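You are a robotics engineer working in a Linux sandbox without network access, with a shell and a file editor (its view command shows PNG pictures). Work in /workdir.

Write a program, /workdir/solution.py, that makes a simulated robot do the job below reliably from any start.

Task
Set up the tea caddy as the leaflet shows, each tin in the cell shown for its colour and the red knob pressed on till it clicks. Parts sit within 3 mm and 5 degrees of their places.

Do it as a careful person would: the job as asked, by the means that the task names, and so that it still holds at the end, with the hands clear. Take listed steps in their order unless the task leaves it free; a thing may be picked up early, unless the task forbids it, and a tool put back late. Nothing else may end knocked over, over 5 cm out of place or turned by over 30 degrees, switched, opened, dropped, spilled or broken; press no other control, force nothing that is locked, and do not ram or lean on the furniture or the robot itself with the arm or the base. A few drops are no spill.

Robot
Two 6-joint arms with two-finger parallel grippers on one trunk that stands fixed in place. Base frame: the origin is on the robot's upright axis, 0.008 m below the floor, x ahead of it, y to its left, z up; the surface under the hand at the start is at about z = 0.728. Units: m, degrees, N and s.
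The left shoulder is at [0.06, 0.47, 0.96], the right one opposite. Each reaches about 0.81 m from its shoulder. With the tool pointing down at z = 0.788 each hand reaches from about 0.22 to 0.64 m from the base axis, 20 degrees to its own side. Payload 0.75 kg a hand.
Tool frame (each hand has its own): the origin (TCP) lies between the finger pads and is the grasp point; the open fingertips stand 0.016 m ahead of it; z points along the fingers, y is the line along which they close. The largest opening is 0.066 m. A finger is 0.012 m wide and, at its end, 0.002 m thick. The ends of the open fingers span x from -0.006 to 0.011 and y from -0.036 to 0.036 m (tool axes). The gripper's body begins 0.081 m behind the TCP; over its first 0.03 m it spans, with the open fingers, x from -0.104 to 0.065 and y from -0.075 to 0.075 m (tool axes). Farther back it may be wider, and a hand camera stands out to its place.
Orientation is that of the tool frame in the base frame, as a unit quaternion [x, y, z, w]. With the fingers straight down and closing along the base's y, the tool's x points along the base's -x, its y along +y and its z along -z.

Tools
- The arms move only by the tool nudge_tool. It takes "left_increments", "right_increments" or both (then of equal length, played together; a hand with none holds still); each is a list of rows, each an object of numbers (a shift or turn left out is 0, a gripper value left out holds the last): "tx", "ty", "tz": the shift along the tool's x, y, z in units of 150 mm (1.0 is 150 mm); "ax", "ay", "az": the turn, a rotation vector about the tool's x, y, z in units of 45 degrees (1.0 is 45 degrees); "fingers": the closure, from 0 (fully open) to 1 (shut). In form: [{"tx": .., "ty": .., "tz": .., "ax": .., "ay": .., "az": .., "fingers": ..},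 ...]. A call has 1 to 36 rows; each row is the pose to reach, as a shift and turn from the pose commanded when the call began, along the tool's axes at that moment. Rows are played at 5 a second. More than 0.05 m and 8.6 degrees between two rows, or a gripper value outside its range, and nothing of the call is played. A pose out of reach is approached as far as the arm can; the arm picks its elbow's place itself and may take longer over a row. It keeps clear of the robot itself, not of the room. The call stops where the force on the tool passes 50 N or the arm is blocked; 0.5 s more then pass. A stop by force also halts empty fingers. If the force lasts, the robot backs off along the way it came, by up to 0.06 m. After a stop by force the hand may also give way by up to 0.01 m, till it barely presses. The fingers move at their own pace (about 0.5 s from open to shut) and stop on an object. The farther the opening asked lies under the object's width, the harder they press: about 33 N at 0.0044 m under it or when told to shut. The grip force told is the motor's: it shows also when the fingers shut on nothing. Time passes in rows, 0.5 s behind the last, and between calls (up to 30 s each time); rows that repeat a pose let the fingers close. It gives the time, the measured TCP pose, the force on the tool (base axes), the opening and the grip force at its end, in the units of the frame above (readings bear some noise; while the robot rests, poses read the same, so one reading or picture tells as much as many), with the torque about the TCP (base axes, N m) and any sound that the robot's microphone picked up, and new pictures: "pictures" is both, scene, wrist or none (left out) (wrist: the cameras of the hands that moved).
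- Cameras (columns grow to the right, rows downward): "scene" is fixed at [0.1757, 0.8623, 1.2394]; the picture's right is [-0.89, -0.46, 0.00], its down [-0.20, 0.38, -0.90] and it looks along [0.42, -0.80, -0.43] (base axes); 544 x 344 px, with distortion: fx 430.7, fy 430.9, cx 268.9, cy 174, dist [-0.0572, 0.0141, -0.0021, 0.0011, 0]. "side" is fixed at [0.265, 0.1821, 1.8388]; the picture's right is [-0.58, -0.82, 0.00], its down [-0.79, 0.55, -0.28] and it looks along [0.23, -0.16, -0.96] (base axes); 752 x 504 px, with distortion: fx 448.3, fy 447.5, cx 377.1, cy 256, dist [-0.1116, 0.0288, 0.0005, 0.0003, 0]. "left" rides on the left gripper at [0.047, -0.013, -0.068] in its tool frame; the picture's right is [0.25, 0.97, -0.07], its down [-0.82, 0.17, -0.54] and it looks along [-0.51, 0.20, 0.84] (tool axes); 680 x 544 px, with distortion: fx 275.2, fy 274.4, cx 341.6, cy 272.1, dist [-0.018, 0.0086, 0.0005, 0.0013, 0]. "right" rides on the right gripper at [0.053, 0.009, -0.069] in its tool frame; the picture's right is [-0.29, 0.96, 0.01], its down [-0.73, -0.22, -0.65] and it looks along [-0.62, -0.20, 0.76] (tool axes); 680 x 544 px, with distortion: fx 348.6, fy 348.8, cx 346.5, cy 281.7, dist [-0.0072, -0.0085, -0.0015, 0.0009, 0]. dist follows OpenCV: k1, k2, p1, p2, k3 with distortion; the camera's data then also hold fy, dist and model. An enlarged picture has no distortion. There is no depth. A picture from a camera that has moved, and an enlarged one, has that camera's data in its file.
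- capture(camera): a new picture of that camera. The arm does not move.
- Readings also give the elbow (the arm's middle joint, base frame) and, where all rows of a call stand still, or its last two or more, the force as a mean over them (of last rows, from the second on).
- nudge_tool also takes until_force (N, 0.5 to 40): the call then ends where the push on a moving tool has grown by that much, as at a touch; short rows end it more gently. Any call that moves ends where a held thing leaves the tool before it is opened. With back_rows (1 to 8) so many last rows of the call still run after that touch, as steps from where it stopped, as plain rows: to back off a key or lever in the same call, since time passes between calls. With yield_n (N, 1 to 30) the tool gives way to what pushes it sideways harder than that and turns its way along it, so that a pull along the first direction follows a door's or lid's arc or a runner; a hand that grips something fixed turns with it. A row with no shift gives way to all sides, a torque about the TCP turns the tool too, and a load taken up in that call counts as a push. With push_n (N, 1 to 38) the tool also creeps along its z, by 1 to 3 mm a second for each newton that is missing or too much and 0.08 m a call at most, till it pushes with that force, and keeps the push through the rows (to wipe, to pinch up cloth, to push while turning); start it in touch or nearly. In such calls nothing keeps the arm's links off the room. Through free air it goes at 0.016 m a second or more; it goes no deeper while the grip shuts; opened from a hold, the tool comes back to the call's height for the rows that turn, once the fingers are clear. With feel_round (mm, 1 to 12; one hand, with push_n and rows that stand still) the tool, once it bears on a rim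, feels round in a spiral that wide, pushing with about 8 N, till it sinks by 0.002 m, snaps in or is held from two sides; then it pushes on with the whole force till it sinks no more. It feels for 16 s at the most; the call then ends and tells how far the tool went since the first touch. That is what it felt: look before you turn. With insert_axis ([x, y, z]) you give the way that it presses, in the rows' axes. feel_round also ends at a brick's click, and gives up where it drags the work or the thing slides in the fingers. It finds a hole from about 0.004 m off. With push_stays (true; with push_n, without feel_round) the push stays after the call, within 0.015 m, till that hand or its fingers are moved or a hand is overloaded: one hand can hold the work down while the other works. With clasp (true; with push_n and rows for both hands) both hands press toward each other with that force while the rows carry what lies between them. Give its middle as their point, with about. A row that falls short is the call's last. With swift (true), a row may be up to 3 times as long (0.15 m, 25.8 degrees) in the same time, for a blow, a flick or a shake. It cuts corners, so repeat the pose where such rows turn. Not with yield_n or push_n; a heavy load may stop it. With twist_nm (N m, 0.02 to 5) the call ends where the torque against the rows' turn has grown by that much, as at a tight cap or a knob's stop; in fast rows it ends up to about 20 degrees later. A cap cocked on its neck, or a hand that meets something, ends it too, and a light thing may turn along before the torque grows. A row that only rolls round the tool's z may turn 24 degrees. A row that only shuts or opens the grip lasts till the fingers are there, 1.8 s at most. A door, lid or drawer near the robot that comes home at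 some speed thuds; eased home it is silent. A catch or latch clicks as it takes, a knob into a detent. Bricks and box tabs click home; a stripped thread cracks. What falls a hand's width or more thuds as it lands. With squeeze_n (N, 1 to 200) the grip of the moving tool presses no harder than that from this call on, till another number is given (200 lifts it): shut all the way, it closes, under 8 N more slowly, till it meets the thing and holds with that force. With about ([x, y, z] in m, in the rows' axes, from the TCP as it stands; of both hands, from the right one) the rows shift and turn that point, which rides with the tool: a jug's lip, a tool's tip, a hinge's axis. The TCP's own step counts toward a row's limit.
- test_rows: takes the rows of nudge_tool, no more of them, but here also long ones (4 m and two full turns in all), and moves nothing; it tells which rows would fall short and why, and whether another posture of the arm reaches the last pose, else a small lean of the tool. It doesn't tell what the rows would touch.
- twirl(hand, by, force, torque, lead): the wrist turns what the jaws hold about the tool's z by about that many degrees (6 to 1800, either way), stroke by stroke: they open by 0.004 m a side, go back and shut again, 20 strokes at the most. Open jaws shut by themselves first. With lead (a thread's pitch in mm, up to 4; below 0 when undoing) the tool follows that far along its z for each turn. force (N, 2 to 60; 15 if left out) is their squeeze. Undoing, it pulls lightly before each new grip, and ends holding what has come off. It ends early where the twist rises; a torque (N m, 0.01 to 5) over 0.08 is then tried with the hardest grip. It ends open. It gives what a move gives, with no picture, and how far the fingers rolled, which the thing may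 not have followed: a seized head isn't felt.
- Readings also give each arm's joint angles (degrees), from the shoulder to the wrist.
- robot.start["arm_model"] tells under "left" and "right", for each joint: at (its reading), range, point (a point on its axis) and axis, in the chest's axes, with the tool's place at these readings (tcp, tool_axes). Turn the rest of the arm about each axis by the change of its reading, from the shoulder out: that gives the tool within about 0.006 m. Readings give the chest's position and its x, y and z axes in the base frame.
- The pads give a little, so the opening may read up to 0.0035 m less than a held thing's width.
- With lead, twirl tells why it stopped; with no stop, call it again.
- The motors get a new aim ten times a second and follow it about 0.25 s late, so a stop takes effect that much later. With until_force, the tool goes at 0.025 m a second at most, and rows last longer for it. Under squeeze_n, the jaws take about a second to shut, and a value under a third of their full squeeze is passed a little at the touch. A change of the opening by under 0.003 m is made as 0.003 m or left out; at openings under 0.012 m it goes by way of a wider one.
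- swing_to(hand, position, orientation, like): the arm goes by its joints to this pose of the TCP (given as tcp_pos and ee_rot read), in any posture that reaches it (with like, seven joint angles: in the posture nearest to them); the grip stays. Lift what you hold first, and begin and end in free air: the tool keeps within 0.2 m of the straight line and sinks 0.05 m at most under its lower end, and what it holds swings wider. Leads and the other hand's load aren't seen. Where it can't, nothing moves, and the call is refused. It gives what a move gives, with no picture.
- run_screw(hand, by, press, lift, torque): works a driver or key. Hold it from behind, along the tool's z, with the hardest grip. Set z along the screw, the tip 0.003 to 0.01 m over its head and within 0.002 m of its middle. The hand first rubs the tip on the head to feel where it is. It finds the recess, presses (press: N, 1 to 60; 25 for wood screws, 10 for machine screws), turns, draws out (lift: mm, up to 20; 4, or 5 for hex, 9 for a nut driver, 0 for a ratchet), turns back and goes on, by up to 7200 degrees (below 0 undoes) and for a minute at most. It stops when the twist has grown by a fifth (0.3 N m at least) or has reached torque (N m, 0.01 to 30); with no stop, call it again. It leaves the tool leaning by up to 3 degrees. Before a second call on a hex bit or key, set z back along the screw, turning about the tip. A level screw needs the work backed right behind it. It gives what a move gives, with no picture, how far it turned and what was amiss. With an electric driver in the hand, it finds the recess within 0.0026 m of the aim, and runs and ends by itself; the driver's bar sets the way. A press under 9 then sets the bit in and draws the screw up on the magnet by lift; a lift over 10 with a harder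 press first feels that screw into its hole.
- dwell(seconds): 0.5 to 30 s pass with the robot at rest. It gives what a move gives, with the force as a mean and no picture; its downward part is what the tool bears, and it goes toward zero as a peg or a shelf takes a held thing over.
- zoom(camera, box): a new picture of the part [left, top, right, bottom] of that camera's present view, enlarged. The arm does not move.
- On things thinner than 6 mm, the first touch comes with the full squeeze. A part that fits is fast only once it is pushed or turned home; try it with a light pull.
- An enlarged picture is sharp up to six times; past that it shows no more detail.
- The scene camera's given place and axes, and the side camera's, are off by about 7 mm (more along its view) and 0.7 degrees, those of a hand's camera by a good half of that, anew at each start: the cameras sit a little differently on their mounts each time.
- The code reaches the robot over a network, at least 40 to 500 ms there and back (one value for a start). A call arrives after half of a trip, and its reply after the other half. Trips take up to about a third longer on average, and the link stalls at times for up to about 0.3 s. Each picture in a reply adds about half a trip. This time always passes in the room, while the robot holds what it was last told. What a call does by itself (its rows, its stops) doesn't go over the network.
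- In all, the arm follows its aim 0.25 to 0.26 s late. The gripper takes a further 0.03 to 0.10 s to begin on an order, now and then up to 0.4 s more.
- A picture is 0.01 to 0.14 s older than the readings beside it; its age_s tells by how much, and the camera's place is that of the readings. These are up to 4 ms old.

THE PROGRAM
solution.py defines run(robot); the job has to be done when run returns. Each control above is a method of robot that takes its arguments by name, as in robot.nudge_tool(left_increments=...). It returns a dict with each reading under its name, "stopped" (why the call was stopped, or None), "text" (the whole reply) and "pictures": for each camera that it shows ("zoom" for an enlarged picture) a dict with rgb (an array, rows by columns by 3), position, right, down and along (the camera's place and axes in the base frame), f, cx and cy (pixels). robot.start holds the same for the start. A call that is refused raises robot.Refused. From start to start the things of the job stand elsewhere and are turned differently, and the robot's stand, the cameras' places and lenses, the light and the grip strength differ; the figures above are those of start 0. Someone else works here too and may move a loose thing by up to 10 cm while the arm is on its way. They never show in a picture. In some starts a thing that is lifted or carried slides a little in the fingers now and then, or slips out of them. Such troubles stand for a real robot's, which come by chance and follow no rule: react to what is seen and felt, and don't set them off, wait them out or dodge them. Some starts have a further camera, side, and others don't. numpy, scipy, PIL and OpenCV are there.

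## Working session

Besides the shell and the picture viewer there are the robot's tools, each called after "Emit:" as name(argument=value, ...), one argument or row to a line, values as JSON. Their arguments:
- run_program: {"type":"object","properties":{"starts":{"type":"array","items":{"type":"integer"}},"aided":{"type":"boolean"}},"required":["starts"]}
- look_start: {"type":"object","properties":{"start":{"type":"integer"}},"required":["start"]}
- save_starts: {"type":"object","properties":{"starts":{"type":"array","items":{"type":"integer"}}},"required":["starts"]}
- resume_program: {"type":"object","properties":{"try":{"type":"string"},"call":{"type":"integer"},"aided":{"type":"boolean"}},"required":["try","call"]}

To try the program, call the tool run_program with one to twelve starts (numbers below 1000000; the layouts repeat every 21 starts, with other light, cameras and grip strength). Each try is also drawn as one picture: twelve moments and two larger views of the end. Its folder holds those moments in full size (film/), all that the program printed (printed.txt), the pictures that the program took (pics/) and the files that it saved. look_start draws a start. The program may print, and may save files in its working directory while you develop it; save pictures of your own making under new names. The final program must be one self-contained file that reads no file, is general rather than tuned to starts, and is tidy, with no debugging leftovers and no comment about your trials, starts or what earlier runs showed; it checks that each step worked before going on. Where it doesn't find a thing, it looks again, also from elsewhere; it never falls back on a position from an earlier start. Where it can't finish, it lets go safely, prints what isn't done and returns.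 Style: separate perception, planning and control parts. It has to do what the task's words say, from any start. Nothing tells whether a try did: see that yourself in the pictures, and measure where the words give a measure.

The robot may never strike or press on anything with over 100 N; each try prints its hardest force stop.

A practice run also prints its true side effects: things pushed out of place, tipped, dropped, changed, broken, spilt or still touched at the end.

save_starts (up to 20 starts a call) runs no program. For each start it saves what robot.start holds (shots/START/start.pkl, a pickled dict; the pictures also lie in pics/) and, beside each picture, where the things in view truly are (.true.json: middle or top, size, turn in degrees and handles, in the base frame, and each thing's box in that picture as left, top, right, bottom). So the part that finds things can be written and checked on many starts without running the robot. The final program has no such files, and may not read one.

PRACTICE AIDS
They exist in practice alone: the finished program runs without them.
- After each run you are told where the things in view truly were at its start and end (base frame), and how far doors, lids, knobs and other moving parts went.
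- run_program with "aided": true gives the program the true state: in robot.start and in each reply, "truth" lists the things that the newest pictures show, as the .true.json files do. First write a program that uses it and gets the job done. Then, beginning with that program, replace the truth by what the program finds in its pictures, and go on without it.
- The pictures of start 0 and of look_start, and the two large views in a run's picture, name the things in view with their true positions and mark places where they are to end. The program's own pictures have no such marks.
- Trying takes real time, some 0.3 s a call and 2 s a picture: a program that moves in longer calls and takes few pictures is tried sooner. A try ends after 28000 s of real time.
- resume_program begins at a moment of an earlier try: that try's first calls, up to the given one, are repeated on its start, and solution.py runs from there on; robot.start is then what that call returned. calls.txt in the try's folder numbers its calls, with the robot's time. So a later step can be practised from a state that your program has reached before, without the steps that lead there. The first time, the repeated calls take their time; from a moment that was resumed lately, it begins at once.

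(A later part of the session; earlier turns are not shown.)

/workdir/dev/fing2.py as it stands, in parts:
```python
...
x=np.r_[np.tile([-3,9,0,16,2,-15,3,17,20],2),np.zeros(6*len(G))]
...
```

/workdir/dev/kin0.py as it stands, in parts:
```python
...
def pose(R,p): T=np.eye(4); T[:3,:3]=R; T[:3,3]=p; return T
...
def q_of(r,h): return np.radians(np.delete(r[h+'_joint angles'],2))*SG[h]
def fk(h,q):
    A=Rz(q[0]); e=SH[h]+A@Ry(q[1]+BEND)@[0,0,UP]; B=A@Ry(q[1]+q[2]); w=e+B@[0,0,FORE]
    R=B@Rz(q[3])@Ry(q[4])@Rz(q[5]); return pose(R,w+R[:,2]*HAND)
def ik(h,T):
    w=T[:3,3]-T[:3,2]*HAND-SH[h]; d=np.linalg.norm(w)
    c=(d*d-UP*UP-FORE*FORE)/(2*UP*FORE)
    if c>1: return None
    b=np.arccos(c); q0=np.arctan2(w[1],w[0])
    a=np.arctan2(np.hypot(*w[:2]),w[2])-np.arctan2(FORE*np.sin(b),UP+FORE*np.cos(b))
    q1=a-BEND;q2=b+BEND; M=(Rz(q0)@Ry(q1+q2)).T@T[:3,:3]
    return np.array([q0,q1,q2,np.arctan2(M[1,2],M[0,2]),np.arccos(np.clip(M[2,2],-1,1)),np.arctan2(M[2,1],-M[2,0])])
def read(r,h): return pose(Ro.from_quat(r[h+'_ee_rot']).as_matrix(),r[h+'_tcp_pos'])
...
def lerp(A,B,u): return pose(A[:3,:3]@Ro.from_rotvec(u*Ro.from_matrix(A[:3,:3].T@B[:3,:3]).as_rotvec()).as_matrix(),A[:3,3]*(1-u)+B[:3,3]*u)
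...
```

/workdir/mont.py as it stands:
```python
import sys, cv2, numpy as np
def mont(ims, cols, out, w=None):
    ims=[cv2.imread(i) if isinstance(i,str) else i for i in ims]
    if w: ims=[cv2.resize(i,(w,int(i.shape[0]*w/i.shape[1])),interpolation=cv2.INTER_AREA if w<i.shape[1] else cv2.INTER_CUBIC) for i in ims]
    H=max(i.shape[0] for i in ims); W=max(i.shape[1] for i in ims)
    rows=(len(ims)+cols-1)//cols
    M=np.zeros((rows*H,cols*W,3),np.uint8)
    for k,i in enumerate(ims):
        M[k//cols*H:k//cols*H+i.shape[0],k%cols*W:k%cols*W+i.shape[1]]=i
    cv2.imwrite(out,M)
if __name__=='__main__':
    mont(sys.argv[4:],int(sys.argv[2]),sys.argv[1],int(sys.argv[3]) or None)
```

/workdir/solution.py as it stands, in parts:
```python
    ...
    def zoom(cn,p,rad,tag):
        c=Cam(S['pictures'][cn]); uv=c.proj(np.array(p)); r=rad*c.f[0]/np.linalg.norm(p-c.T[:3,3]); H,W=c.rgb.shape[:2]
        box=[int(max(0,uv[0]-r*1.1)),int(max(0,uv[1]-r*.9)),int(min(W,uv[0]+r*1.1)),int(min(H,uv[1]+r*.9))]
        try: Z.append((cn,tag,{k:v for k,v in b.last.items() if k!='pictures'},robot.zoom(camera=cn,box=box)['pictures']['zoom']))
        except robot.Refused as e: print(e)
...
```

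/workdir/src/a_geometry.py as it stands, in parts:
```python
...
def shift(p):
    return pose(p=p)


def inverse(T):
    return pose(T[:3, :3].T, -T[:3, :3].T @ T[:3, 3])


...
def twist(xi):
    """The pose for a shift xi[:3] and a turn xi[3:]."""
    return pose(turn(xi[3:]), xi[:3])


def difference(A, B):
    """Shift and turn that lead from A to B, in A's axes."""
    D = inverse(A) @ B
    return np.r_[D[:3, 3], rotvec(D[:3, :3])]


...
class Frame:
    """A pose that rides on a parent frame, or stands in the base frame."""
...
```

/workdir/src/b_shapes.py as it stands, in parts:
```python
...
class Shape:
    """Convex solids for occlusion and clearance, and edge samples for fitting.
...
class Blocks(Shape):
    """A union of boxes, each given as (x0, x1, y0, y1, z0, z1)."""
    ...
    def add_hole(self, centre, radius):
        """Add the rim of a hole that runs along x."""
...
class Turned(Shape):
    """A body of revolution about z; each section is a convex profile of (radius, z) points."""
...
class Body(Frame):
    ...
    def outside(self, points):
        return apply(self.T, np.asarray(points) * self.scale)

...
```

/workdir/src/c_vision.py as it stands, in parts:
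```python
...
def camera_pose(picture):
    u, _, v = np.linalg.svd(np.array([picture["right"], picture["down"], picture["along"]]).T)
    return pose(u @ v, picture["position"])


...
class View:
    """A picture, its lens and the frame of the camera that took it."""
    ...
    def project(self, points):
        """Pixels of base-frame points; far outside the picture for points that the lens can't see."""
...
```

View /workdir/v/a.png

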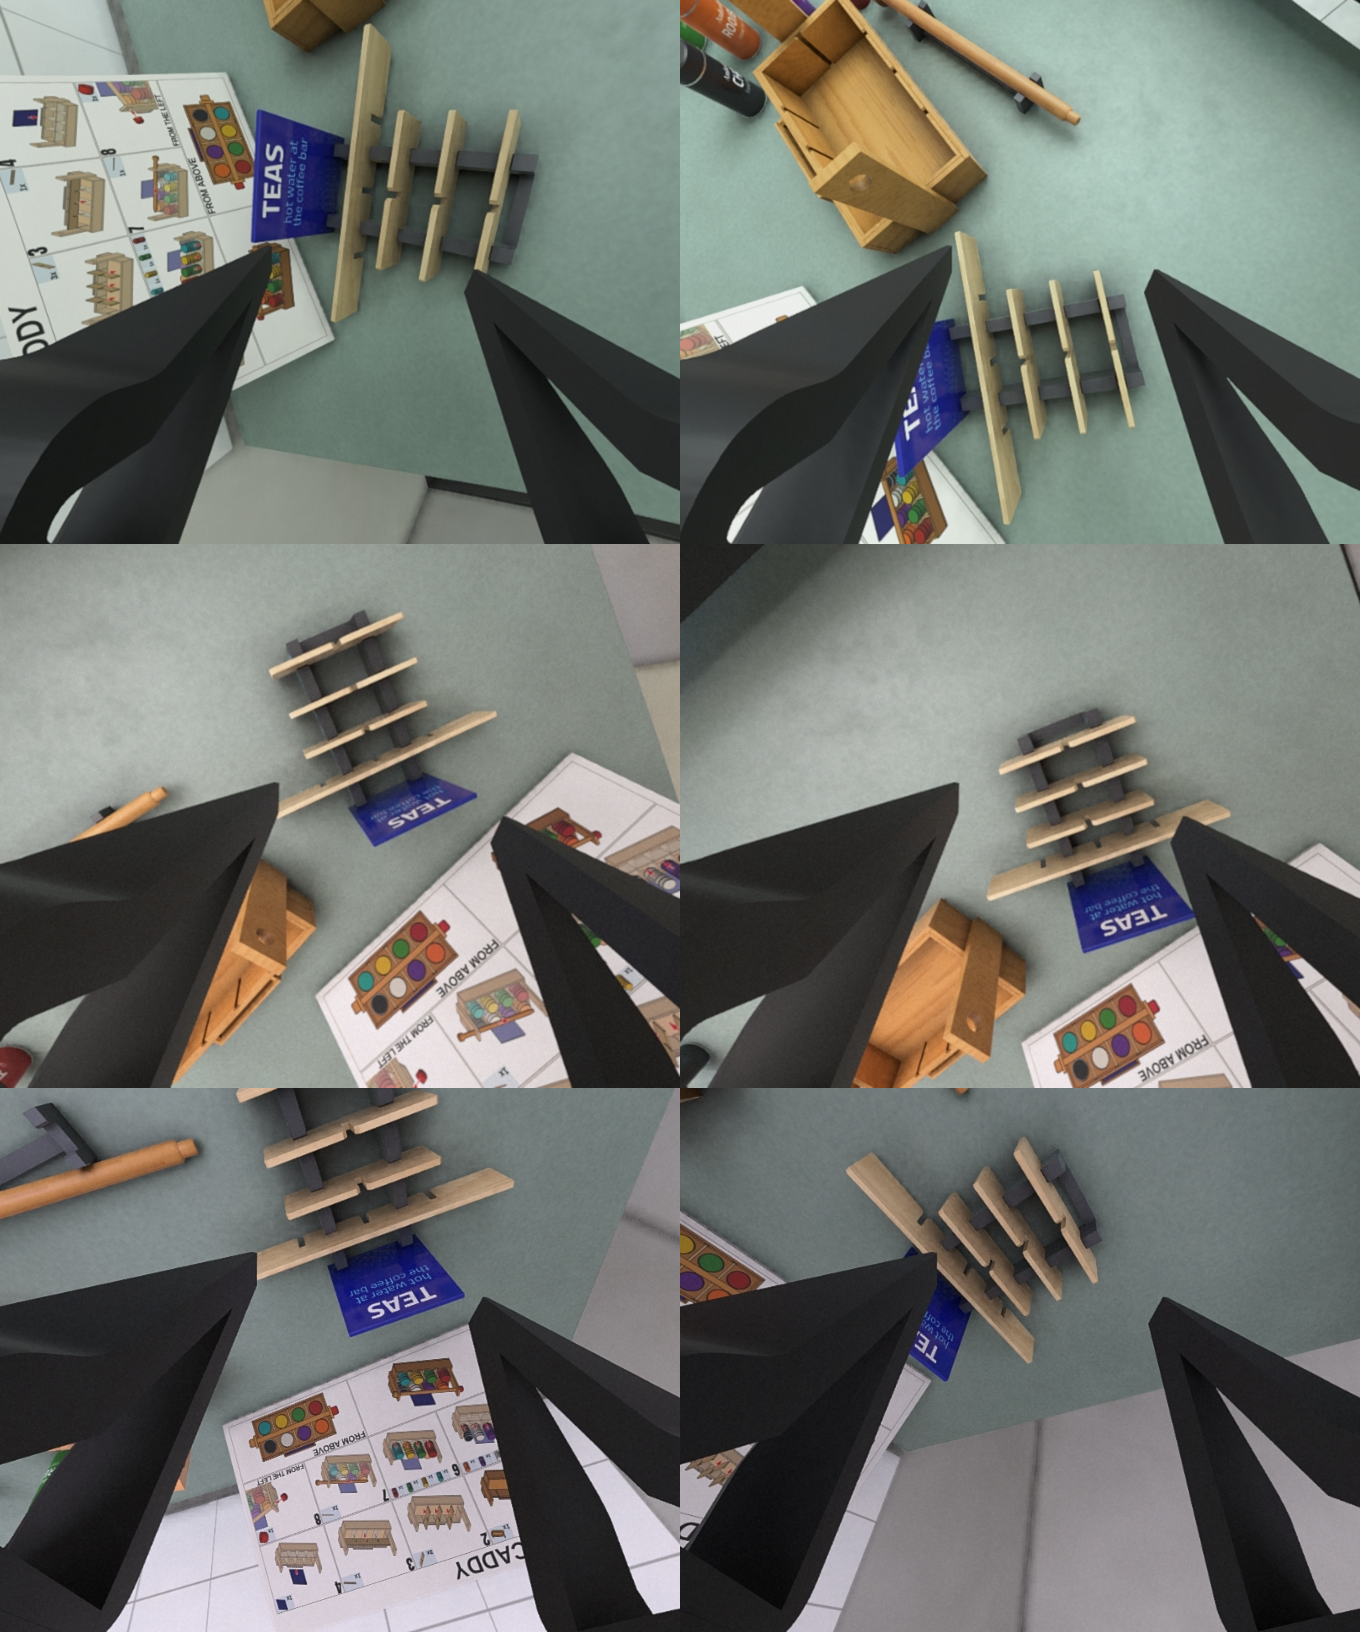

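```bash
cd /workdir/dev && cat > t1.py <<'E'
from lib import *
import kin0
ims=[]
for s in (1,7,17):
    L=pickle.load(open(f'/workdir/runs/009_start{s}/log.pkl','rb'))
    P=[r['pictures'][h]['rgb'][...,::-1] for tag,h,cmd,r in L if tag in('caddy handle','handle knob')]
    ims+=P[2::5]
    print([(t['name'],t['centre'],t['size'],t['yaw'],t.get('tilt'),t['foot_top_z']) for t in L[0][3]['truth'] if 'handle' in t['name'] or 'caddy' in t['name'] or 'mint' in t['name']])
mont(ims,3,'/workdir/v/a.png',600)
ims=[]
for s in (7,17):
    Zs=pickle.load(open(f'/workdir/runs/009_start{s}/zoom.pkl','rb'))
    ims+=[z[3]['rgb'][...,::-1] for z in Zs if z[1].startswith('grip') and z[0]=='scene']
mont(ims,3,'/workdir/v/b.png',544)
E
python3 t1.py
```

```text
[('tea caddy', [0.593, 0.037, 0.805], [0.314, 0.166, 0.167], -91.0, 0, [0.722, 0.889]), ('mint tea tin', [0.415, -0.393, 0.767], [0.051, 0.051, 0.09], -149.0, 0, [0.722, 0.812]), ('caddy handle', [0.435, 0.049, 0.747], [0.03, 0.03, 0.349], 11.0, 90, [0.73, 0.764]), ('handle knob', [0.492, -0.157, 0.733], [0.03, 0.03, 0.022], -127.0, 0, [0.722, 0.744])]
[('tea caddy', [0.582, 0.062, 0.786], [0.274, 0.145, 0.146], -76.0, 0, [0.713, 0.859]), ('mint tea tin', [0.638, -0.408, 0.752], [0.045, 0.045, 0.079], -60.0, 0, [0.713, 0.792]), ('caddy handle', [0.405, 0.023, 0.735], [0.026, 0.026, 0.305], 176.0, 90, [0.72, 0.75]), ('handle knob', [0.428, -0.155, 0.723], [0.026, 0.026, 0.02], -73.0, 0, [0.713, 0.732])]
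[('tea caddy', [0.582, -0.119, 0.805], [0.291, 0.154, 0.155], -118.0, 0, [0.728, 0.883]), ('mint tea tin', [0.337, -0.354, 0.77], [0.047, 0.047, 0.084], -122.0, 0, [0.728, 0.812]), ('caddy handle', [0.422, 0.0, 0.745], [0.028, 0.028, 0.323], 153.0, 94, [0.718, 0.772]), ('handle knob', [0.306, -0.22, 0.738], [0.028, 0.028, 0.021], -117.0, 0, [0.728, 0.749])]
```

View /workdir/v/a.png

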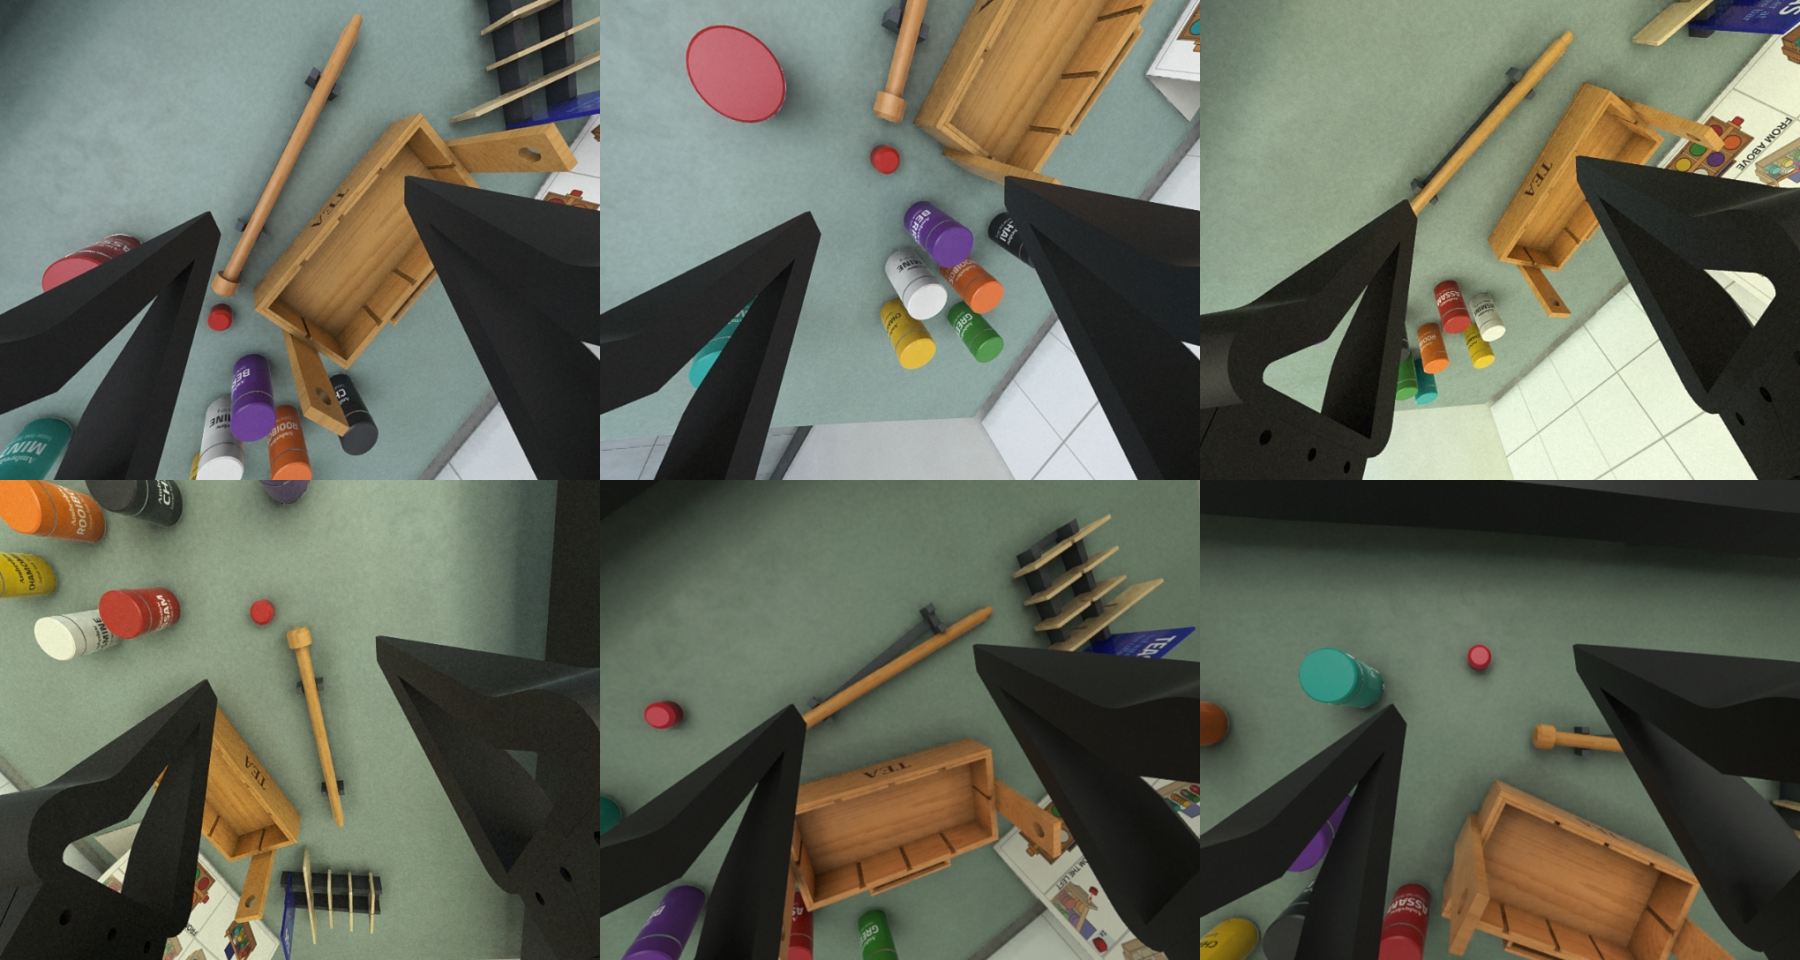

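View /workdir/v/b.png

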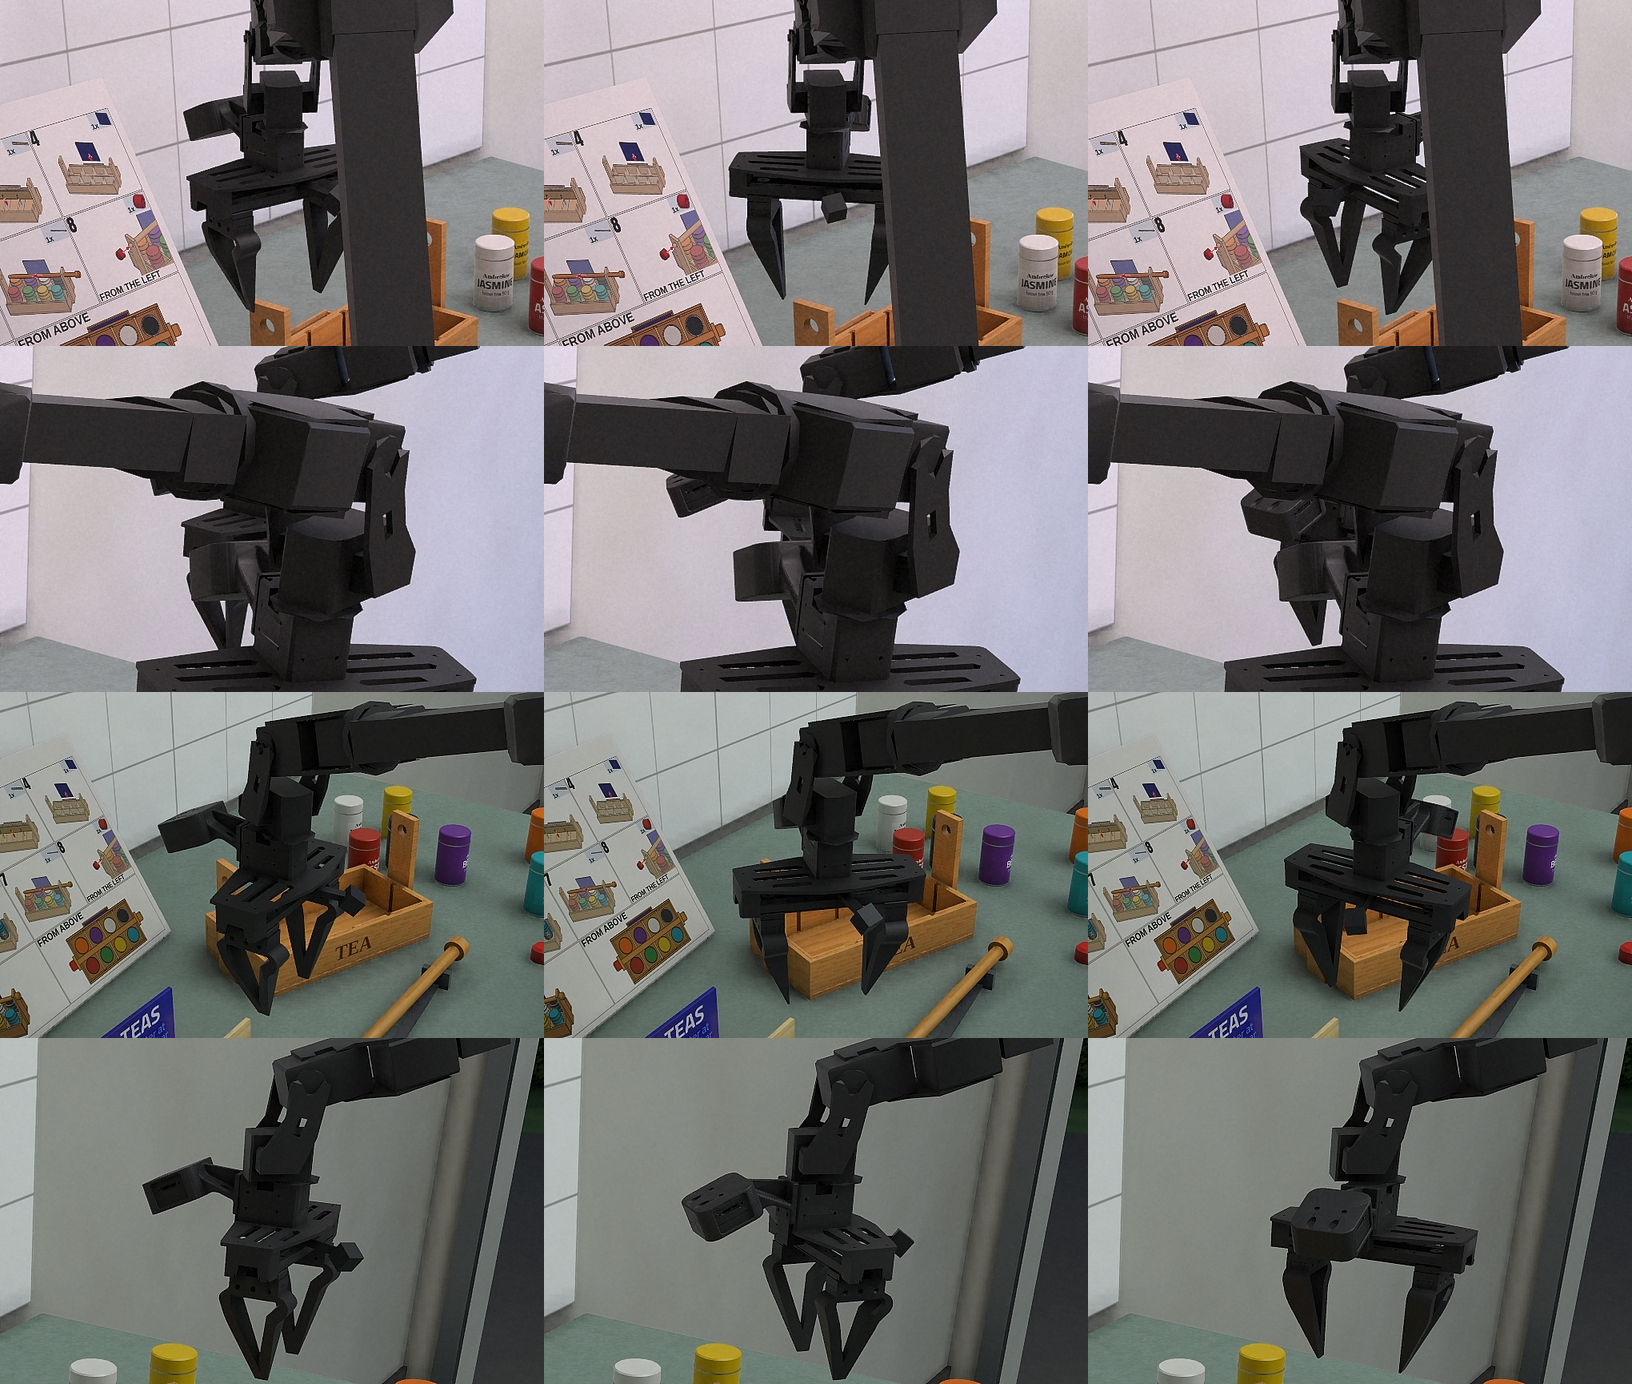

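```bash
cd /workdir/dev && cat > t2.py <<'E'
from lib import *
import kin0
for run in ['009_start7','009_start17','008_start0']:
  L=pickle.load(open(f'/workdir/runs/{run}/log.pkl','rb'))
  for h in ['left','right']:
    S=[(l[0],l[2][h],kin0.read(l[3],h),any('reach' in k for k in l[3]),l[3]) for l in L if l[1] in(None,h)]
    bad=[i for i,s in enumerate(S) if s[3]]
    if bad: S=S[:bad[0]]
    def sim(x,mode):
        C=S[0][2]@twist(x[:6]); out=[];dirs=[]
        for a,b in zip(S,S[1:]):
            D=inverse(a[1])@b[1]; P=C
            if mode==0: C=C@D
            else:
                R=a[2][:3,:3]; C=pose(R@D[:3,:3]@R.T@C[:3,:3],C[:3,3]+R@D[:3,3])
            qc=kin0.ik(h,C); qm=kin0.ik(h,b[2])
            if qc is None or qm is None: out.append(np.zeros(6)); dirs.append(np.zeros(6)); continue
            # play operator
            qs=[kin0.ik(h,kin0.lerp(a[1],b[1],u)) for u in np.linspace(0,1,25)]
            qs=[q for q in qs if q is not None]; db=np.radians([.28,.75,.5,.2,.2,.2]); y=qs[0]-(dirs[-1]*db if dirs else 0)
            for q in qs: y=np.clip(y,q-db,q+db)
            d=(qs[-1]-y)/db; dirs.append(d)
            out.append((qm-qc+x[6:12]*d-x[12:18])/DEG)
        return np.array(out)
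    for mode in (0,1):
        r=least_squares(lambda x:np.r_[sim(x,mode).ravel(),x[12:]/DEG*.3],np.zeros(18),loss='soft_l1',f_scale=.1,max_nfev=6)
        print(run,h,len(S),mode,'rms',sim(r.x,mode).std(0).round(2),'E',(r.x[:3]/MM).round(1),(r.x[3:6]/DEG).round(2),'db',(r.x[6:12]/DEG).round(2),'bias',(r.x[12:]/DEG).round(2))
        if mode==0: print('    cmd0',(S[0][2]@twist(r.x[:6]))[:3].round(3).tolist())
E
python3 t2.py
```

```text
009_start7 left 42 0 rms [0.14 0.38 0.23 0.25 0.24 0.24] E [-0.2 -0.8 -9.3] [ 1.01 -0.85 -0.01] db [0.13 0.44 0.43 0.02 0.04 0.27] bias [0.   0.66 0.59 0.37 0.09 0.07]
    cmd0 [[-1.0, 0.004, 0.001, 0.346], [0.004, 1.0, 0.002, 0.066], [-0.001, 0.002, -1.0, 1.006]]
009_start7 left 42 1 rms [0.81 0.91 2.38 1.92 2.61 1.67] E [ 6.6  4.3 14.1] [-0.43 -0.8  -0.24] db [ 0.06  0.29  0.07  0.05 -0.11 -0.1 ] bias [-0.03  0.06  0.09  0.04 -0.25 -0.24]
009_start7 right 45 0 rms [0.19 0.27 0.26 0.19 0.21 0.27] E [-1.7  2.1 -2. ] [-0.45 -0.55 -0.  ] db [0.17 0.65 0.55 0.18 0.12 0.36] bias [ 0.01  0.42  0.62 -0.17  0.29  0.03]
    cmd0 [[-1.0, -0.004, -0.008, 0.359], [-0.004, 1.0, -0.006, -0.214], [0.008, -0.006, -1.0, 1.019]]
009_start7 right 45 1 rms [0.41 1.06 1.65 1.03 1.51 0.98] E [ 1.1 -0.3 16.9] [ 0.67 -0.37  0.54] db [ 0.16  0.62  0.3   0.07 -0.24  0.12] bias [ 0.23  0.05 -0.33 -0.32 -0.65  0.5 ]
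009_start17 left 42 0 rms [0.21 0.38 0.39 0.34 0.24 0.29] E [-0.2 -1.3 -1.1] [ 0.52 -0.11 -0.05] db [ 0.15  0.75  0.63 -0.01  0.05  0.35] bias [ 0.03  0.12  0.25 -0.05  0.2   0.16]
    cmd0 [[-1.0, 0.005, -0.012, 0.352], [0.005, 1.0, 0.013, 0.025], [0.012, 0.013, -1.0, 0.956]]
009_start17 left 42 1 rms [0.23 0.8  0.89 0.65 1.02 0.58] E [ 1.2 -3.7 13.9] [-0.39  0.1  -0.02] db [ 0.06  0.07 -0.02 -0.01 -0.12  0.03] bias [ 0.1   0.2   0.11  0.11 -0.1  -0.02]
009_start17 right 45 0 rms [0.13 0.3  0.21 0.16 0.21 0.21] E [-0.9  0.8 -5.7] [-0.46 -0.8   0.05] db [0.17 0.56 0.46 0.15 0.09 0.31] bias [-0.    0.88  0.53 -0.16 -0.11  0.01]
    cmd0 [[-1.0, -0.003, -0.004, 0.374], [-0.003, 1.0, -0.002, -0.314], [0.004, -0.002, -1.0, 1.028]]
009_start17 right 45 1 rms [0.76 0.94 2.29 1.4  2.56 1.29] E [-0.8 -5.6 18.9] [ 3.11 -1.79  0.25] db [ 0.43  0.61  0.57 -0.14  0.13  0.87] bias [ 0.59  0.56 -0.17 -0.56 -0.72  0.25]
008_start0 left 31 0 rms [0.2  0.5  0.58 0.39 0.31 0.3 ] E [ 0.3  2.8 -1. ] [0.1  0.08 0.07] db [0.02 0.09 0.15 0.02 0.01 0.06] bias [-0.04 -0.01  0.02 -0.11  0.04  0.04]
    cmd0 [[-1.0, 0.007, -0.013, 0.288], [0.007, 1.0, 0.018, 0.015], [0.013, 0.018, -1.0, 1.034]]
008_start0 left 31 1 rms [0.39 0.63 1.26 0.88 1.43 1.14] E [ 5.8 -5.5 10.8] [ 0.11 -0.08  0.04] db [ 0.02 -0.06 -0.   -0.01  0.07 -0.02] bias [-0.05  0.15  0.08  0.01 -0.11  0.04]
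008_start0 right 31 0 rms [0.13 0.28 0.28 0.18 0.26 0.27] E [-1.2  0.5 -6.5] [-0.3  -1.04 -0.01] db [0.12 0.71 0.45 0.26 0.07 0.24] bias [0.   0.88 0.44 0.09 0.18 0.02]
    cmd0 [[-1.0, -0.002, -0.002, 0.478], [-0.002, 1.0, -0.003, -0.328], [0.002, -0.003, -1.0, 0.996]]
008_start0 right 31 1 rms [0.58 1.15 2.82 1.21 2.34 1.02] E [ 1.3  2.9 14.7] [-0.04 -0.5  -0.09] db [-0.06  0.19  0.24  0.04 -0.01 -0.19] bias [-0.11  0.29 -0.13 -0.06 -0.11 -0.09]
```

```bash
cd /workdir/dev
cat > t2.py <<'E'
from lib import *
import kin0
S=pickle.load(open('/workdir/shots/0/start.pkl','rb')); print(S['arm_model']['left']); print({k:v for k,v in S['pictures']['left'].items() if k!='rgb'})
print({str(pickle.load(open(f,'rb'))['arm_model']['left']['joints'][1]['point']) for f in glob.glob('/workdir/shots/*/start.pkl')} if 'joints' in S['arm_model']['left'] else '')
for h in ['left','right']:
    A=[]
    for f in glob.glob('/workdir/shots/*/start.pkl'):
        S=pickle.load(open(f,'rb')); p=S['pictures'][h]; M=inverse(kin0.read(S,h))@camera_pose(p)
        A.append([p['f'],*p['rgb'].shape[:2],*M[:3,3]*1e3,*M[:3,2],*M[:3,0]])
    print(h,np.min(A,0),np.max(A,0),sep='\n')
D=[]
for run in ['009_start7','009_start17','008_start0']:
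  L=pickle.load(open(f'/workdir/runs/{run}/log.pkl','rb'))
  D+=[(l[1],kin0.q_of(l[3],l[1]),kin0.read(l[3],l[1])) for l in L[1:]]
def res(x):
    kin0.UP,kin0.FORE,kin0.HAND,kin0.BEND=x[:4]; kin0.SH={'left':x[4:7],'right':x[4:7]*[1,-1,1]}
    return np.concatenate([difference(kin0.fk(h,q),T)/np.r_[[MM]*3,[.15*DEG]*3] for h,q,T in D])
x0=np.array([.30594,.3,.1997,np.arctan(.2),.06,.47,.96]); r=least_squares(res,x0); print(r.x.round(5).tolist(),r.fun.reshape(-1,6).std(0),res(x0).reshape(-1,6).std(0),res(x0).reshape(-1,6).mean(0))
E
python3 t2.py; cat fing2.py cal2.py
```

```text
{'at': [63.48, 35.56, 0.01, 42.21, 0.12, 103.62, 63.11], 'range': [[-175.0, 175.0], [-104.0, 70.0], [0.0, 0.0], [2.0, 178.0], [-175.0, 175.0], [-105.0, 126.0], [-175.0, 175.0]], 'point': [[0.06, 0.47, -0.048], [0.06, 0.47, 0.0], [0.06, 0.47, 0.0], [0.1595, 0.2705, 0.2094], [0.2468, 0.0956, 0.2518], [0.2904, 0.0082, 0.2729], [0.2891, 0.0104, 0.1682]], 'axis': [[0.0, 0.0, -1.0], [0.8948, 0.4464, 0.0], [0.0, 0.0, 0.0], [0.8948, 0.4464, 0.0], [-0.4363, 0.8745, -0.2118], [0.895, 0.446, -0.0021], [0.0128, -0.0209, 0.9997]], 'slides': [False, False, False, False, False, False, False], 'tcp': [0.2879, 0.0123, 0.0733], 'tool_axes': [[-0.9999, 0.006, 0.0121], [0.0063, 0.9998, 0.0208], [-0.012, 0.0209, -0.9997]]}
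{'position': array([ 0.242, -0.002,  1.101]), 'right': array([-0.245,  0.965,  0.097]), 'down': array([0.83 , 0.157, 0.536]), 'along': array([ 0.501,  0.211, -0.839]), 'f': 275.2, 'cx': 341.6, 'cy': 272.1, 'fy': 274.4, 'dist': array([-0.018,  0.009,  0.001,  0.001,  0.   ]), 'model': 'radial', 'age_s': 0.124}

left
[275.2   544.    680.     43.51  -20.547 -71.677  -0.649   0.074   0.748   0.141   0.941  -0.097]
[369.2   544.    680.     56.365  -7.122 -65.822  -0.504   0.208   0.843   0.336   0.99    0.087]
right
[282.7   544.    680.     42.756   7.944 -72.035  -0.643  -0.235   0.746  -0.328   0.944  -0.09 ]
[383.1   544.    680.     55.142  20.897 -65.912  -0.498  -0.08    0.848  -0.142   0.99    0.102]
[0.30591, 0.29996, 0.19972, 0.1963, 0.05998, 0.47002, 0.95999] [0.246 0.27  0.29  0.402 0.423 0.479] [0.274 0.362 0.314 0.402 0.423 0.479] [ 0.192 -0.004 -0.165  0.014 -0.324  0.051]
from lib import *
import kin0
from scipy.sparse import lil_matrix
groups=[]
for s in [0,21,42,63,84]:
    log=pickle.load(open(f'/workdir/runs/008_start{s}/log.pkl','rb'))
    for h in ['left','right']: groups.append((h,[l[3] for l in log if l[0]=='fing' and l[1]==h and l[3][h+'_gripper_width']>.02]))
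for d in sorted(glob.glob('/workdir/shots/*/start.pkl')):
    r=pickle.load(open(d,'rb'))
    for h in ['left','right']: groups.append((h,[r]))
def verts(p):  # per finger: x0,x1 of tip, y of pad, z tip, thickness, slopes
    x0,x1,y,z,t,xa,ya,xb,yb=p
    return np.array([[x0,y,z],[x1,y,z],[x1,y+t,z],[x0,y+t,z],[xa,y+ya,-24],[x1+x0-xa,y+ya,-24],[xb,yb,-24],[x1+x0-xb,yb,-24]])
G=[]
for h,L in groups:
    C=np.mean([inverse(kin0.read(r,h))@camera_pose(r['pictures'][h]) for r in L],0); cam=Frame(C); items=[]
    for r in L:
        v=View(r['pictures'][h],cam); g=cv2.GaussianBlur(v.rgb.astype(np.float32).mean(2),(0,0),.8)
        lo=cv2.erode(g,np.ones((7,7))); hi=cv2.dilate(g,np.ones((7,7))); d=g-(lo+hi)/2; ok=(lo<.55*hi)&(lo<75)&(hi>90)
        P=[]
        for ax in (0,1):
            d2=np.roll(d,-1,ax); ys,xs=np.nonzero(ok&(d*d2<0)); u=d[ys,xs]/(d[ys,xs]-d2[ys,xs]); P.append(np.c_[xs+u*(ax==1),ys+u*(ax==0)])
        v.rgb=None; items.append([v,r[h+'_gripper_width'],np.vstack(P),None])
    G.append((C,cam,items))
def sd(v,w,p,sg,P):
    W=verts(p)*MM*(1,sg,1)+(0,sg*w/2,0); u=v.project(W); idx=cv2.convexHull(u.astype(np.float32),returnPoints=False)[:,0]; q=u[idx]
    e=unit(np.roll(q,-1,0)-q); n=e[:,::-1]*(1,-1); k=~((idx>3)&(np.roll(idx,-1)>3))
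    return (P@n[k].T-(q*n).sum(1)[k]).max(1),u[:4].mean(0)
x=np.r_[np.tile([-3,9,0,16,2,-15,3,17,20],2),np.zeros(6*len(G))]
def res1(x,k):
    C,cam,items=G[k]; d=x[18+6*k:24+6*k]; cam.local=C@twist(d*np.r_[[2.3*MM]*3,[.25*DEG]*3]); o=[d*2]
    for v,w,P,sel in items:
        for j,sg in enumerate((-1,1)): o.append(sd(v,w,x[9*j:9*j+9],sg,P[sel[j]])[0])
    return np.concatenate(o)
for tol in [30,25,25,18,12,8,5,5,3,3,2,2,1.5,1.5,1.5]:
    H=np.eye(len(x))*1e-3; g=np.zeros(len(x)); tot=[]
    for k,(C,cam,items) in enumerate(G):
        cam.local=C@twist(x[18+6*k:24+6*k]*np.r_[[2.3*MM]*3,[.25*DEG]*3])
        for it in items:
            v,w,P,_=it; it[3]=[]
            for j,sg in enumerate((-1,1)):
                d,c=sd(v,w,x[9*j:9*j+9],sg,P); it[3].append(np.flatnonzero((abs(d)<tol)&(np.linalg.norm(P-c,axis=1)<v.focal[0]*.36))[::3])
        r=res1(x,k); ids=list(range(18))+list(range(18+6*k,24+6*k)); J=np.array([(res1(x+1e-3*np.eye(len(x))[i],k)-r)/1e-3 for i in ids]).T
        w=1/(1+(r/(tol/3))**2); w[:6]=1; H[np.ix_(ids,ids)]+=J.T@(J*w[:,None]); g[ids]+=J.T@(w*r); tot.append(r[6:])
    A=np.zeros((13,len(x))); A[:9,:9]=np.eye(9); A[:9,9:18]=-np.eye(9); A[9,3]=A[10,4]=A[11,2]=1; A[12,0]=-1; A[12,1]=1; b=np.r_[np.zeros(9),16,2,0,12]
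    Wt=np.r_[[1e6]*9,[1e6 if tol>4 else 1]*4]; H+=A.T@(A*Wt[:,None]); g+=A.T@(Wt*(A@x-b)); H[:18,:18]+=np.eye(18)*5
    x-=np.linalg.solve(H,g); print(tol,len(np.concatenate(tot)),np.median(abs(np.concatenate(tot))).round(2),x[:9].round(2))
D=x[18:].reshape(-1,6)*np.r_[[2.3]*3,[.25]*3]; print(D[:10].round(2)); print(D.std(0),np.abs(D).max(0)); print([np.median(abs(t)).round(2).item() for t in tot[:30]])
pickle.dump([g[1].local for g in G[:10]],open('mounts.pkl','wb'))

ims=[]
for k in [0,1,8,9]:
    h,L=groups[k]
    for i in [1,3]:
        v,w,P,sel=G[k][2][i]; im=cv2.resize(L[i]['pictures'][h]['rgb'][...,::-1],None,fx=2,fy=2,interpolation=cv2.INTER_CUBIC).copy()
        for j,sg in enumerate((-1,1)):
            u=v.project(verts(x[:9])*MM*(1,sg,1)+(0,sg*w/2,0))*2+.5
            cv2.polylines(im,[(cv2.convexHull(u.astype(np.float32))*16).astype(np.int32)],True,(0,0,255),1,cv2.LINE_AA,4)
        ims.append(im[260:700,300:1100])
mont(ims[:4],2,'/workdir/v/a.png')
from lib import *
import kin0
from cal1 import caddy,truth_caddy
FV=np.array([[-1.8,.2,16.2],[8.4,.2,16.2],[8.4,1.9,16.2],[-1.8,1.9,16.2],[-20.5,5,-45],[27,5,-45],[22,28,-45],[-15,28,-45]])
FB=np.array([[-20.5,5,-45],[27,5,-45],[22,28,-42],[-15,28,-42],[24,42,-50],[-17,42,-50],[27,42,-68],[-20,42,-68],[-26,5,-68],[33,5,-68]])
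def masks(hand,w): return [Body('f',Shape([FV*(1,sg,1),FB*(1,sg,1)]),'grey',shift([0,sg*w/2,0]),parent=hand) for sg in (-1,1)]
mounts=pickle.load(open('mounts.pkl','rb'))
P=dict(L=137.5,W=72.5,H=55,w=5.8,li=4.2,fl=6,pw=22,pt=10,ph=156,g=3.25,hz=134,hr=8.7,kx=50.8,ky=6.0,kw=6,kz0=6,kz1=55.1)
def deriv(e,P):
    q=e.local/MM; a=np.abs(q); sg=np.sign(q); D={k:np.zeros((len(q),3)) for k in P}
    def add(ax,val,terms,cond=True):
        m=(np.abs(a[:,ax]-val)<1e-3)&(np.abs(e.along[:,ax])<1e-6)&cond
        for k,c in terms.items(): D[k][m,ax]+=c*sg[m,ax]
    p=type('p',(),P); pocket=q[:,1]>p.W+.1
    add(0,p.L,dict(L=1)); add(0,p.L+p.pt,dict(L=1,pt=1)); add(0,p.L-p.w,dict(L=1,w=-1)); add(0,p.L-p.w-p.li,dict(L=1,w=-1,li=-1))
    add(1,p.W,dict(W=1)); add(1,p.W-p.w,dict(W=1,w=-1)); add(1,p.W-p.w-p.li,dict(W=1,w=-1,li=-1)); add(1,p.pw,dict(pw=1))
    add(1,p.W+p.ky,dict(W=1,ky=1)); add(1,p.W+p.ky+p.kw,dict(W=1,ky=1,kw=1)); add(0,p.kx,dict(kx=1),pocket); add(0,p.kx+p.kw,dict(kx=1,kw=1),pocket)
    add(2,p.H,dict(H=1),~pocket); add(2,p.kz1,dict(kz1=1),pocket); add(2,p.ph,dict(ph=1))
    add(0,p.g,dict(g=1)); add(0,65+p.g,dict(g=1)); add(0,65-p.g,dict(g=-1)); add(1,p.g,dict(g=1))
    r=q[:,1:]-(0,p.hz); m=abs(np.linalg.norm(r,axis=1)-p.hr)<1e-3; D['hz'][m,2]=1; D['hr'][m,1:]=r[m]/p.hr
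    return np.array([((D[k]*MM*e.body.scale)@e.body.T[:3,:3].T*e.pull).sum(1) for k in P]).T
if __name__=='__main__':
    items=[]
    for i,s in enumerate([0,21,42,63,84]):
        log=pickle.load(open(f'/workdir/runs/008_start{s}/log.pkl','rb'))
        for j,h in enumerate(['left','right']):
            for l in log:
                if l[0]=='cal' and l[1]==h:
                    r=l[3]; T=kin0.read(r,h); hand=Frame(T); v=View(r['pictures'][h],Frame(mounts[2*i+j],hand),masks(hand,.066))
                    items.append(dict(s=s,h=h,T=T,hand=hand,V=[v],q=kin0.q_of(r,h),cmd=l[2][h],sig=np.r_[[8*MM]*3,[3*DEG]*3],F=r[h+'_force'],M=r[h+'_wrist_torque']))
        Zs=pickle.load(open(f'/workdir/runs/008_start{s}/zoom.pkl','rb'))
        for cn in ['side','scene'] if s>50 else ['side']:
            Pz=[z[3] for z in Zs if z[0]==cn and z[1]=='tea caddy']; cam=Frame(camera_pose(Pz[0])); items.append(dict(s=s,h=cn,T=cam.T,hand=cam,V=[View(p,cam) for p in Pz],sig=np.r_[[7*MM]*3,[.6*DEG]*3]))
    for it in range(7):
        c=truth_caddy(caddy(**P)); H=np.eye(len(P))*3; g=np.zeros(len(P)); t=time.time()
        for I in items:
            f=I['f']=Fit(I['V'],[c],[c],{I['hand']:I['sig']},rounds=(1,.5,.2,.05) if it==0 else (.12,))
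            A=[];B=[];r=[]
            for e in f.edges:
                m=(abs(e.gap)<3)&(e.matched|e.outline); A.append(f._jacobian(e)[m]);B.append(deriv(e,P)[m]); r.append(e.gap[m])
            if not A or f.support()[1]<.35: continue
            A,B,r=map(np.concatenate,(A,B,r)); w=1/np.sqrt(1+r**2); A*=w[:,None];B*=w[:,None];r=r*w
            B=B-A@np.linalg.solve(A.T@A+np.eye(7),A.T@B); H+=B.T@B; g+=B.T@r
        d=np.linalg.solve(H,g); P={k:float(v+x) for (k,v),x in zip(P.items(),d)}
        sup=np.array([I['f'].support()[1] for I in items]); print(round(time.time()-t),np.percentile(sup,[2,5,10,25,50]),{k:round(v,2) for k,v in P.items()})
    pickle.dump([dict({k:I.get(k) for k in 's h T q cmd F M'.split()},true=I['hand'].T,sup=I['f'].support()) for I in items],open('calposes.pkl','wb'))
    mont([draw(items[k]['V'][0],items[k]['f'],masks=k==3) for k in [3,30,60,100,150,int(np.argmin(sup))]],3,'/workdir/v/a.png')
```

```bash
cd /workdir && git init -q . 2>/dev/null; printf 'runs\nshots\npics\nv\nstart0\n*.pkl\n__pycache__\n' > .gitignore; mv src/c_vision.py src/e_vision.py && cat > src/c_parts.py <<'E'


# The caddy's x runs to the robot's right and its y to the back. Plates stand on their x axis.
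LENGTH, WIDTH, RIM, FLOOR, POST, POST_TOP, HOLE = 137.5, 72.5, 55.0, 6.0, 10.0, 156.2, 134.7
PITCH, POCKET = 65.0, 75.7
PLATE, DIVIDER_HEIGHT, CARD_HEIGHT, SLOT_PITCH, SLOT_FLOOR = 5.0, 44.0, 115.0, 40.0, 8.0
TIN_RADIUS, TIN_HEIGHT = 24.0, 85.0
ROD_LENGTH, ROD_RADIUS, ROD_HEAD, ROD_STUB, ROD_AXIS = 329.0, 8.0, 18.0, 12.0, 23.5
KNOB_RADIUS, KNOB_HEIGHT = 14.0, 21.0


def caddy_shape(wall=5.75, liner=10.0, groove=3.25):
    boxes = [(-LENGTH, LENGTH, -WIDTH, WIDTH, 0, FLOOR), (-58, 58, 78.9, 84.4, FLOOR, RIM)]
    ribs = [-LENGTH + wall - groove, -PITCH, 0, PITCH, LENGTH - wall + groove]
    for s in (-1, 1):
        boxes += [(-LENGTH, LENGTH, s * (WIDTH - wall), s * WIDTH, FLOOR, RIM),
                  (s * (LENGTH - wall), s * LENGTH, wall - WIDTH, WIDTH - wall, FLOOR, RIM),
                  (s * LENGTH, s * (LENGTH + POST), -21.8, 21.8, 0, POST_TOP),
                  (s * 51, s * 58, WIDTH, 78.9, FLOOR, RIM)]
        boxes += [(a + groove, b - groove, s * (WIDTH - liner), s * (WIDTH - wall), FLOOR, RIM)
                  for a, b in zip(ribs, ribs[1:])]
        boxes += [(s * (LENGTH - liner), s * (LENGTH - wall), t * groove, t * (WIDTH - liner), FLOOR, RIM)
                  for t in (-1, 1)]
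    shape = Blocks(boxes)
    for x in (-LENGTH - POST, -LENGTH, LENGTH, LENGTH + POST):
        shape.add_hole((x, 0, HOLE), 8.55)
    return shape


def plate_shape(length, height, notches=(), notch_z=(0, 0)):
    t, ends = PLATE / 2, [-length / 2 - 3, *notches, length / 2 + 3]
    whole = (notch_z[1], height) if notch_z[0] == 0 else (0, notch_z[0])
    teeth = [(a + 3, b - 3, -t, t, *notch_z) for a, b in zip(ends, ends[1:]) if notches]
    return Blocks([(-length / 2, length / 2, -t, t, *whole)] + teeth)


CADDY = caddy_shape()
SHORT = plate_shape(132, DIVIDER_HEIGHT, [0], (22, DIVIDER_HEIGHT))
LONG = plate_shape(262, DIVIDER_HEIGHT, [-PITCH, 0, PITCH], (0, 22))
CARD = plate_shape(100, CARD_HEIGHT)
RACK = Blocks([(s * 28, s * 42, y + 3.5, y + 36.5, 0, 26) for s in (-1, 1) for y in (-80, -40, 0, 40)]
              + [(s * 28, s * 42, t * 83.5, t * 98, 0, 26) for s in (-1, 1) for t in (-1, 1)])
TIN = Turned([[(TIN_RADIUS, 0), (TIN_RADIUS, TIN_HEIGHT)]])
ROD = Turned([[(14, 0), (14, ROD_HEAD)], [(ROD_RADIUS, ROD_HEAD), (ROD_RADIUS, ROD_LENGTH - ROD_STUB)],
              [(5.5, ROD_LENGTH - ROD_STUB), (5.5, ROD_LENGTH)]])
KNOB = Turned([[(KNOB_RADIUS, 0), (KNOB_RADIUS, 17), (11, KNOB_HEIGHT)]])

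# The gripper in tool axes; a finger's y counts outward from its pad.
FINGER_X, FINGER_TIP = 3.3, 16.2
FINGER_END = np.array([(-1.8, 0.2, 16.2), (8.4, 0.2, 16.2), (8.4, 1.9, 16.2), (-1.8, 1.9, 16.2),
                       (-14, 3.3, -24), (20.7, 3.3, -24), (17, 18.4, -24), (-10.4, 18.4, -24)])
FINGER_ROOT = np.array([(-20, 5, -45), (27, 5, -45), (24, 36, -45), (-17, 36, -45),
                        (-20, 5, -70), (27, 5, -70), (24, 36, -70), (-17, 36, -70)])
FINGERS = [Shape([FINGER_END * (1, s, 1), np.vstack([FINGER_END[4:], FINGER_ROOT]) * (1, s, 1)]) for s in (-1, 1)]
PALM = Blocks([(-30, 38, -75, 75, -100, -70), (-30, 30, -22, 22, -200, -100), (-125, -30, -26, 26, -150, -90)])
LENS = Blocks([(-8, 8, -8, 8, -16, 0)])
E
cd dev && cat > t3.py <<'E'
from lib import *
import kin0
ims=[]
for s,h in [(17,'right'),(17,'left')]:
    Zs=pickle.load(open(f'/workdir/runs/009_start{s}/zoom.pkl','rb')); S=pickle.load(open(f'/workdir/shots/{s}/start.pkl','rb'))
    M=inverse(kin0.read(S,h))@camera_pose(S['pictures'][h])
    for z in Zs:
        if z[1]=='grip'+h and (z[0]=='scene' or h=='right'):
            hand=Frame(kin0.read(z[2],h)); m=[Body('f',F,'black',shift([0,sg*.033,0]),parent=hand) for F,sg in zip(FINGERS,(-1,1))]+[Body('p',PALM,'black',pose(),parent=hand),Body('l',LENS,'black',M,parent=hand)]
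            v=View(z[3],Frame(camera_pose(z[3])),m); dark=(cv2.GaussianBlur(v.rgb,(0,0),1).max(2)<62).astype(np.float32)
            sil=np.zeros_like(dark); H=[cv2.convexHull(v.project(b.outside(so)).astype(np.int32)) for b in m for so in b.shape.solids]
            for k in H[:5]: cv2.fillConvexPoly(sil,k,1)
            K=sil-cv2.GaussianBlur(sil,(0,0),6); c=cv2.matchTemplate(cv2.copyMakeBorder(dark,60,60,60,60,0),K,cv2.TM_CCORR); d=np.array(cv2.minMaxLoc(c)[3])-60
            im=(255*(v.rgb[...,::-1]/255.)**.6).astype(np.uint8).copy(); cv2.polylines(im,[k+d for k in H],True,(0,0,255),1)
            c=(np.vstack(H)[:,0].mean(0)+d).astype(int); r=175 if z[0]=='scene' else 250; x0=max(0,c[0]-r); ims.append(im[:,x0:x0+2*r])
mont(ims,3,'/workdir/v/a.png',500)
E
python3 t3.py
```

```text
(no output)
```

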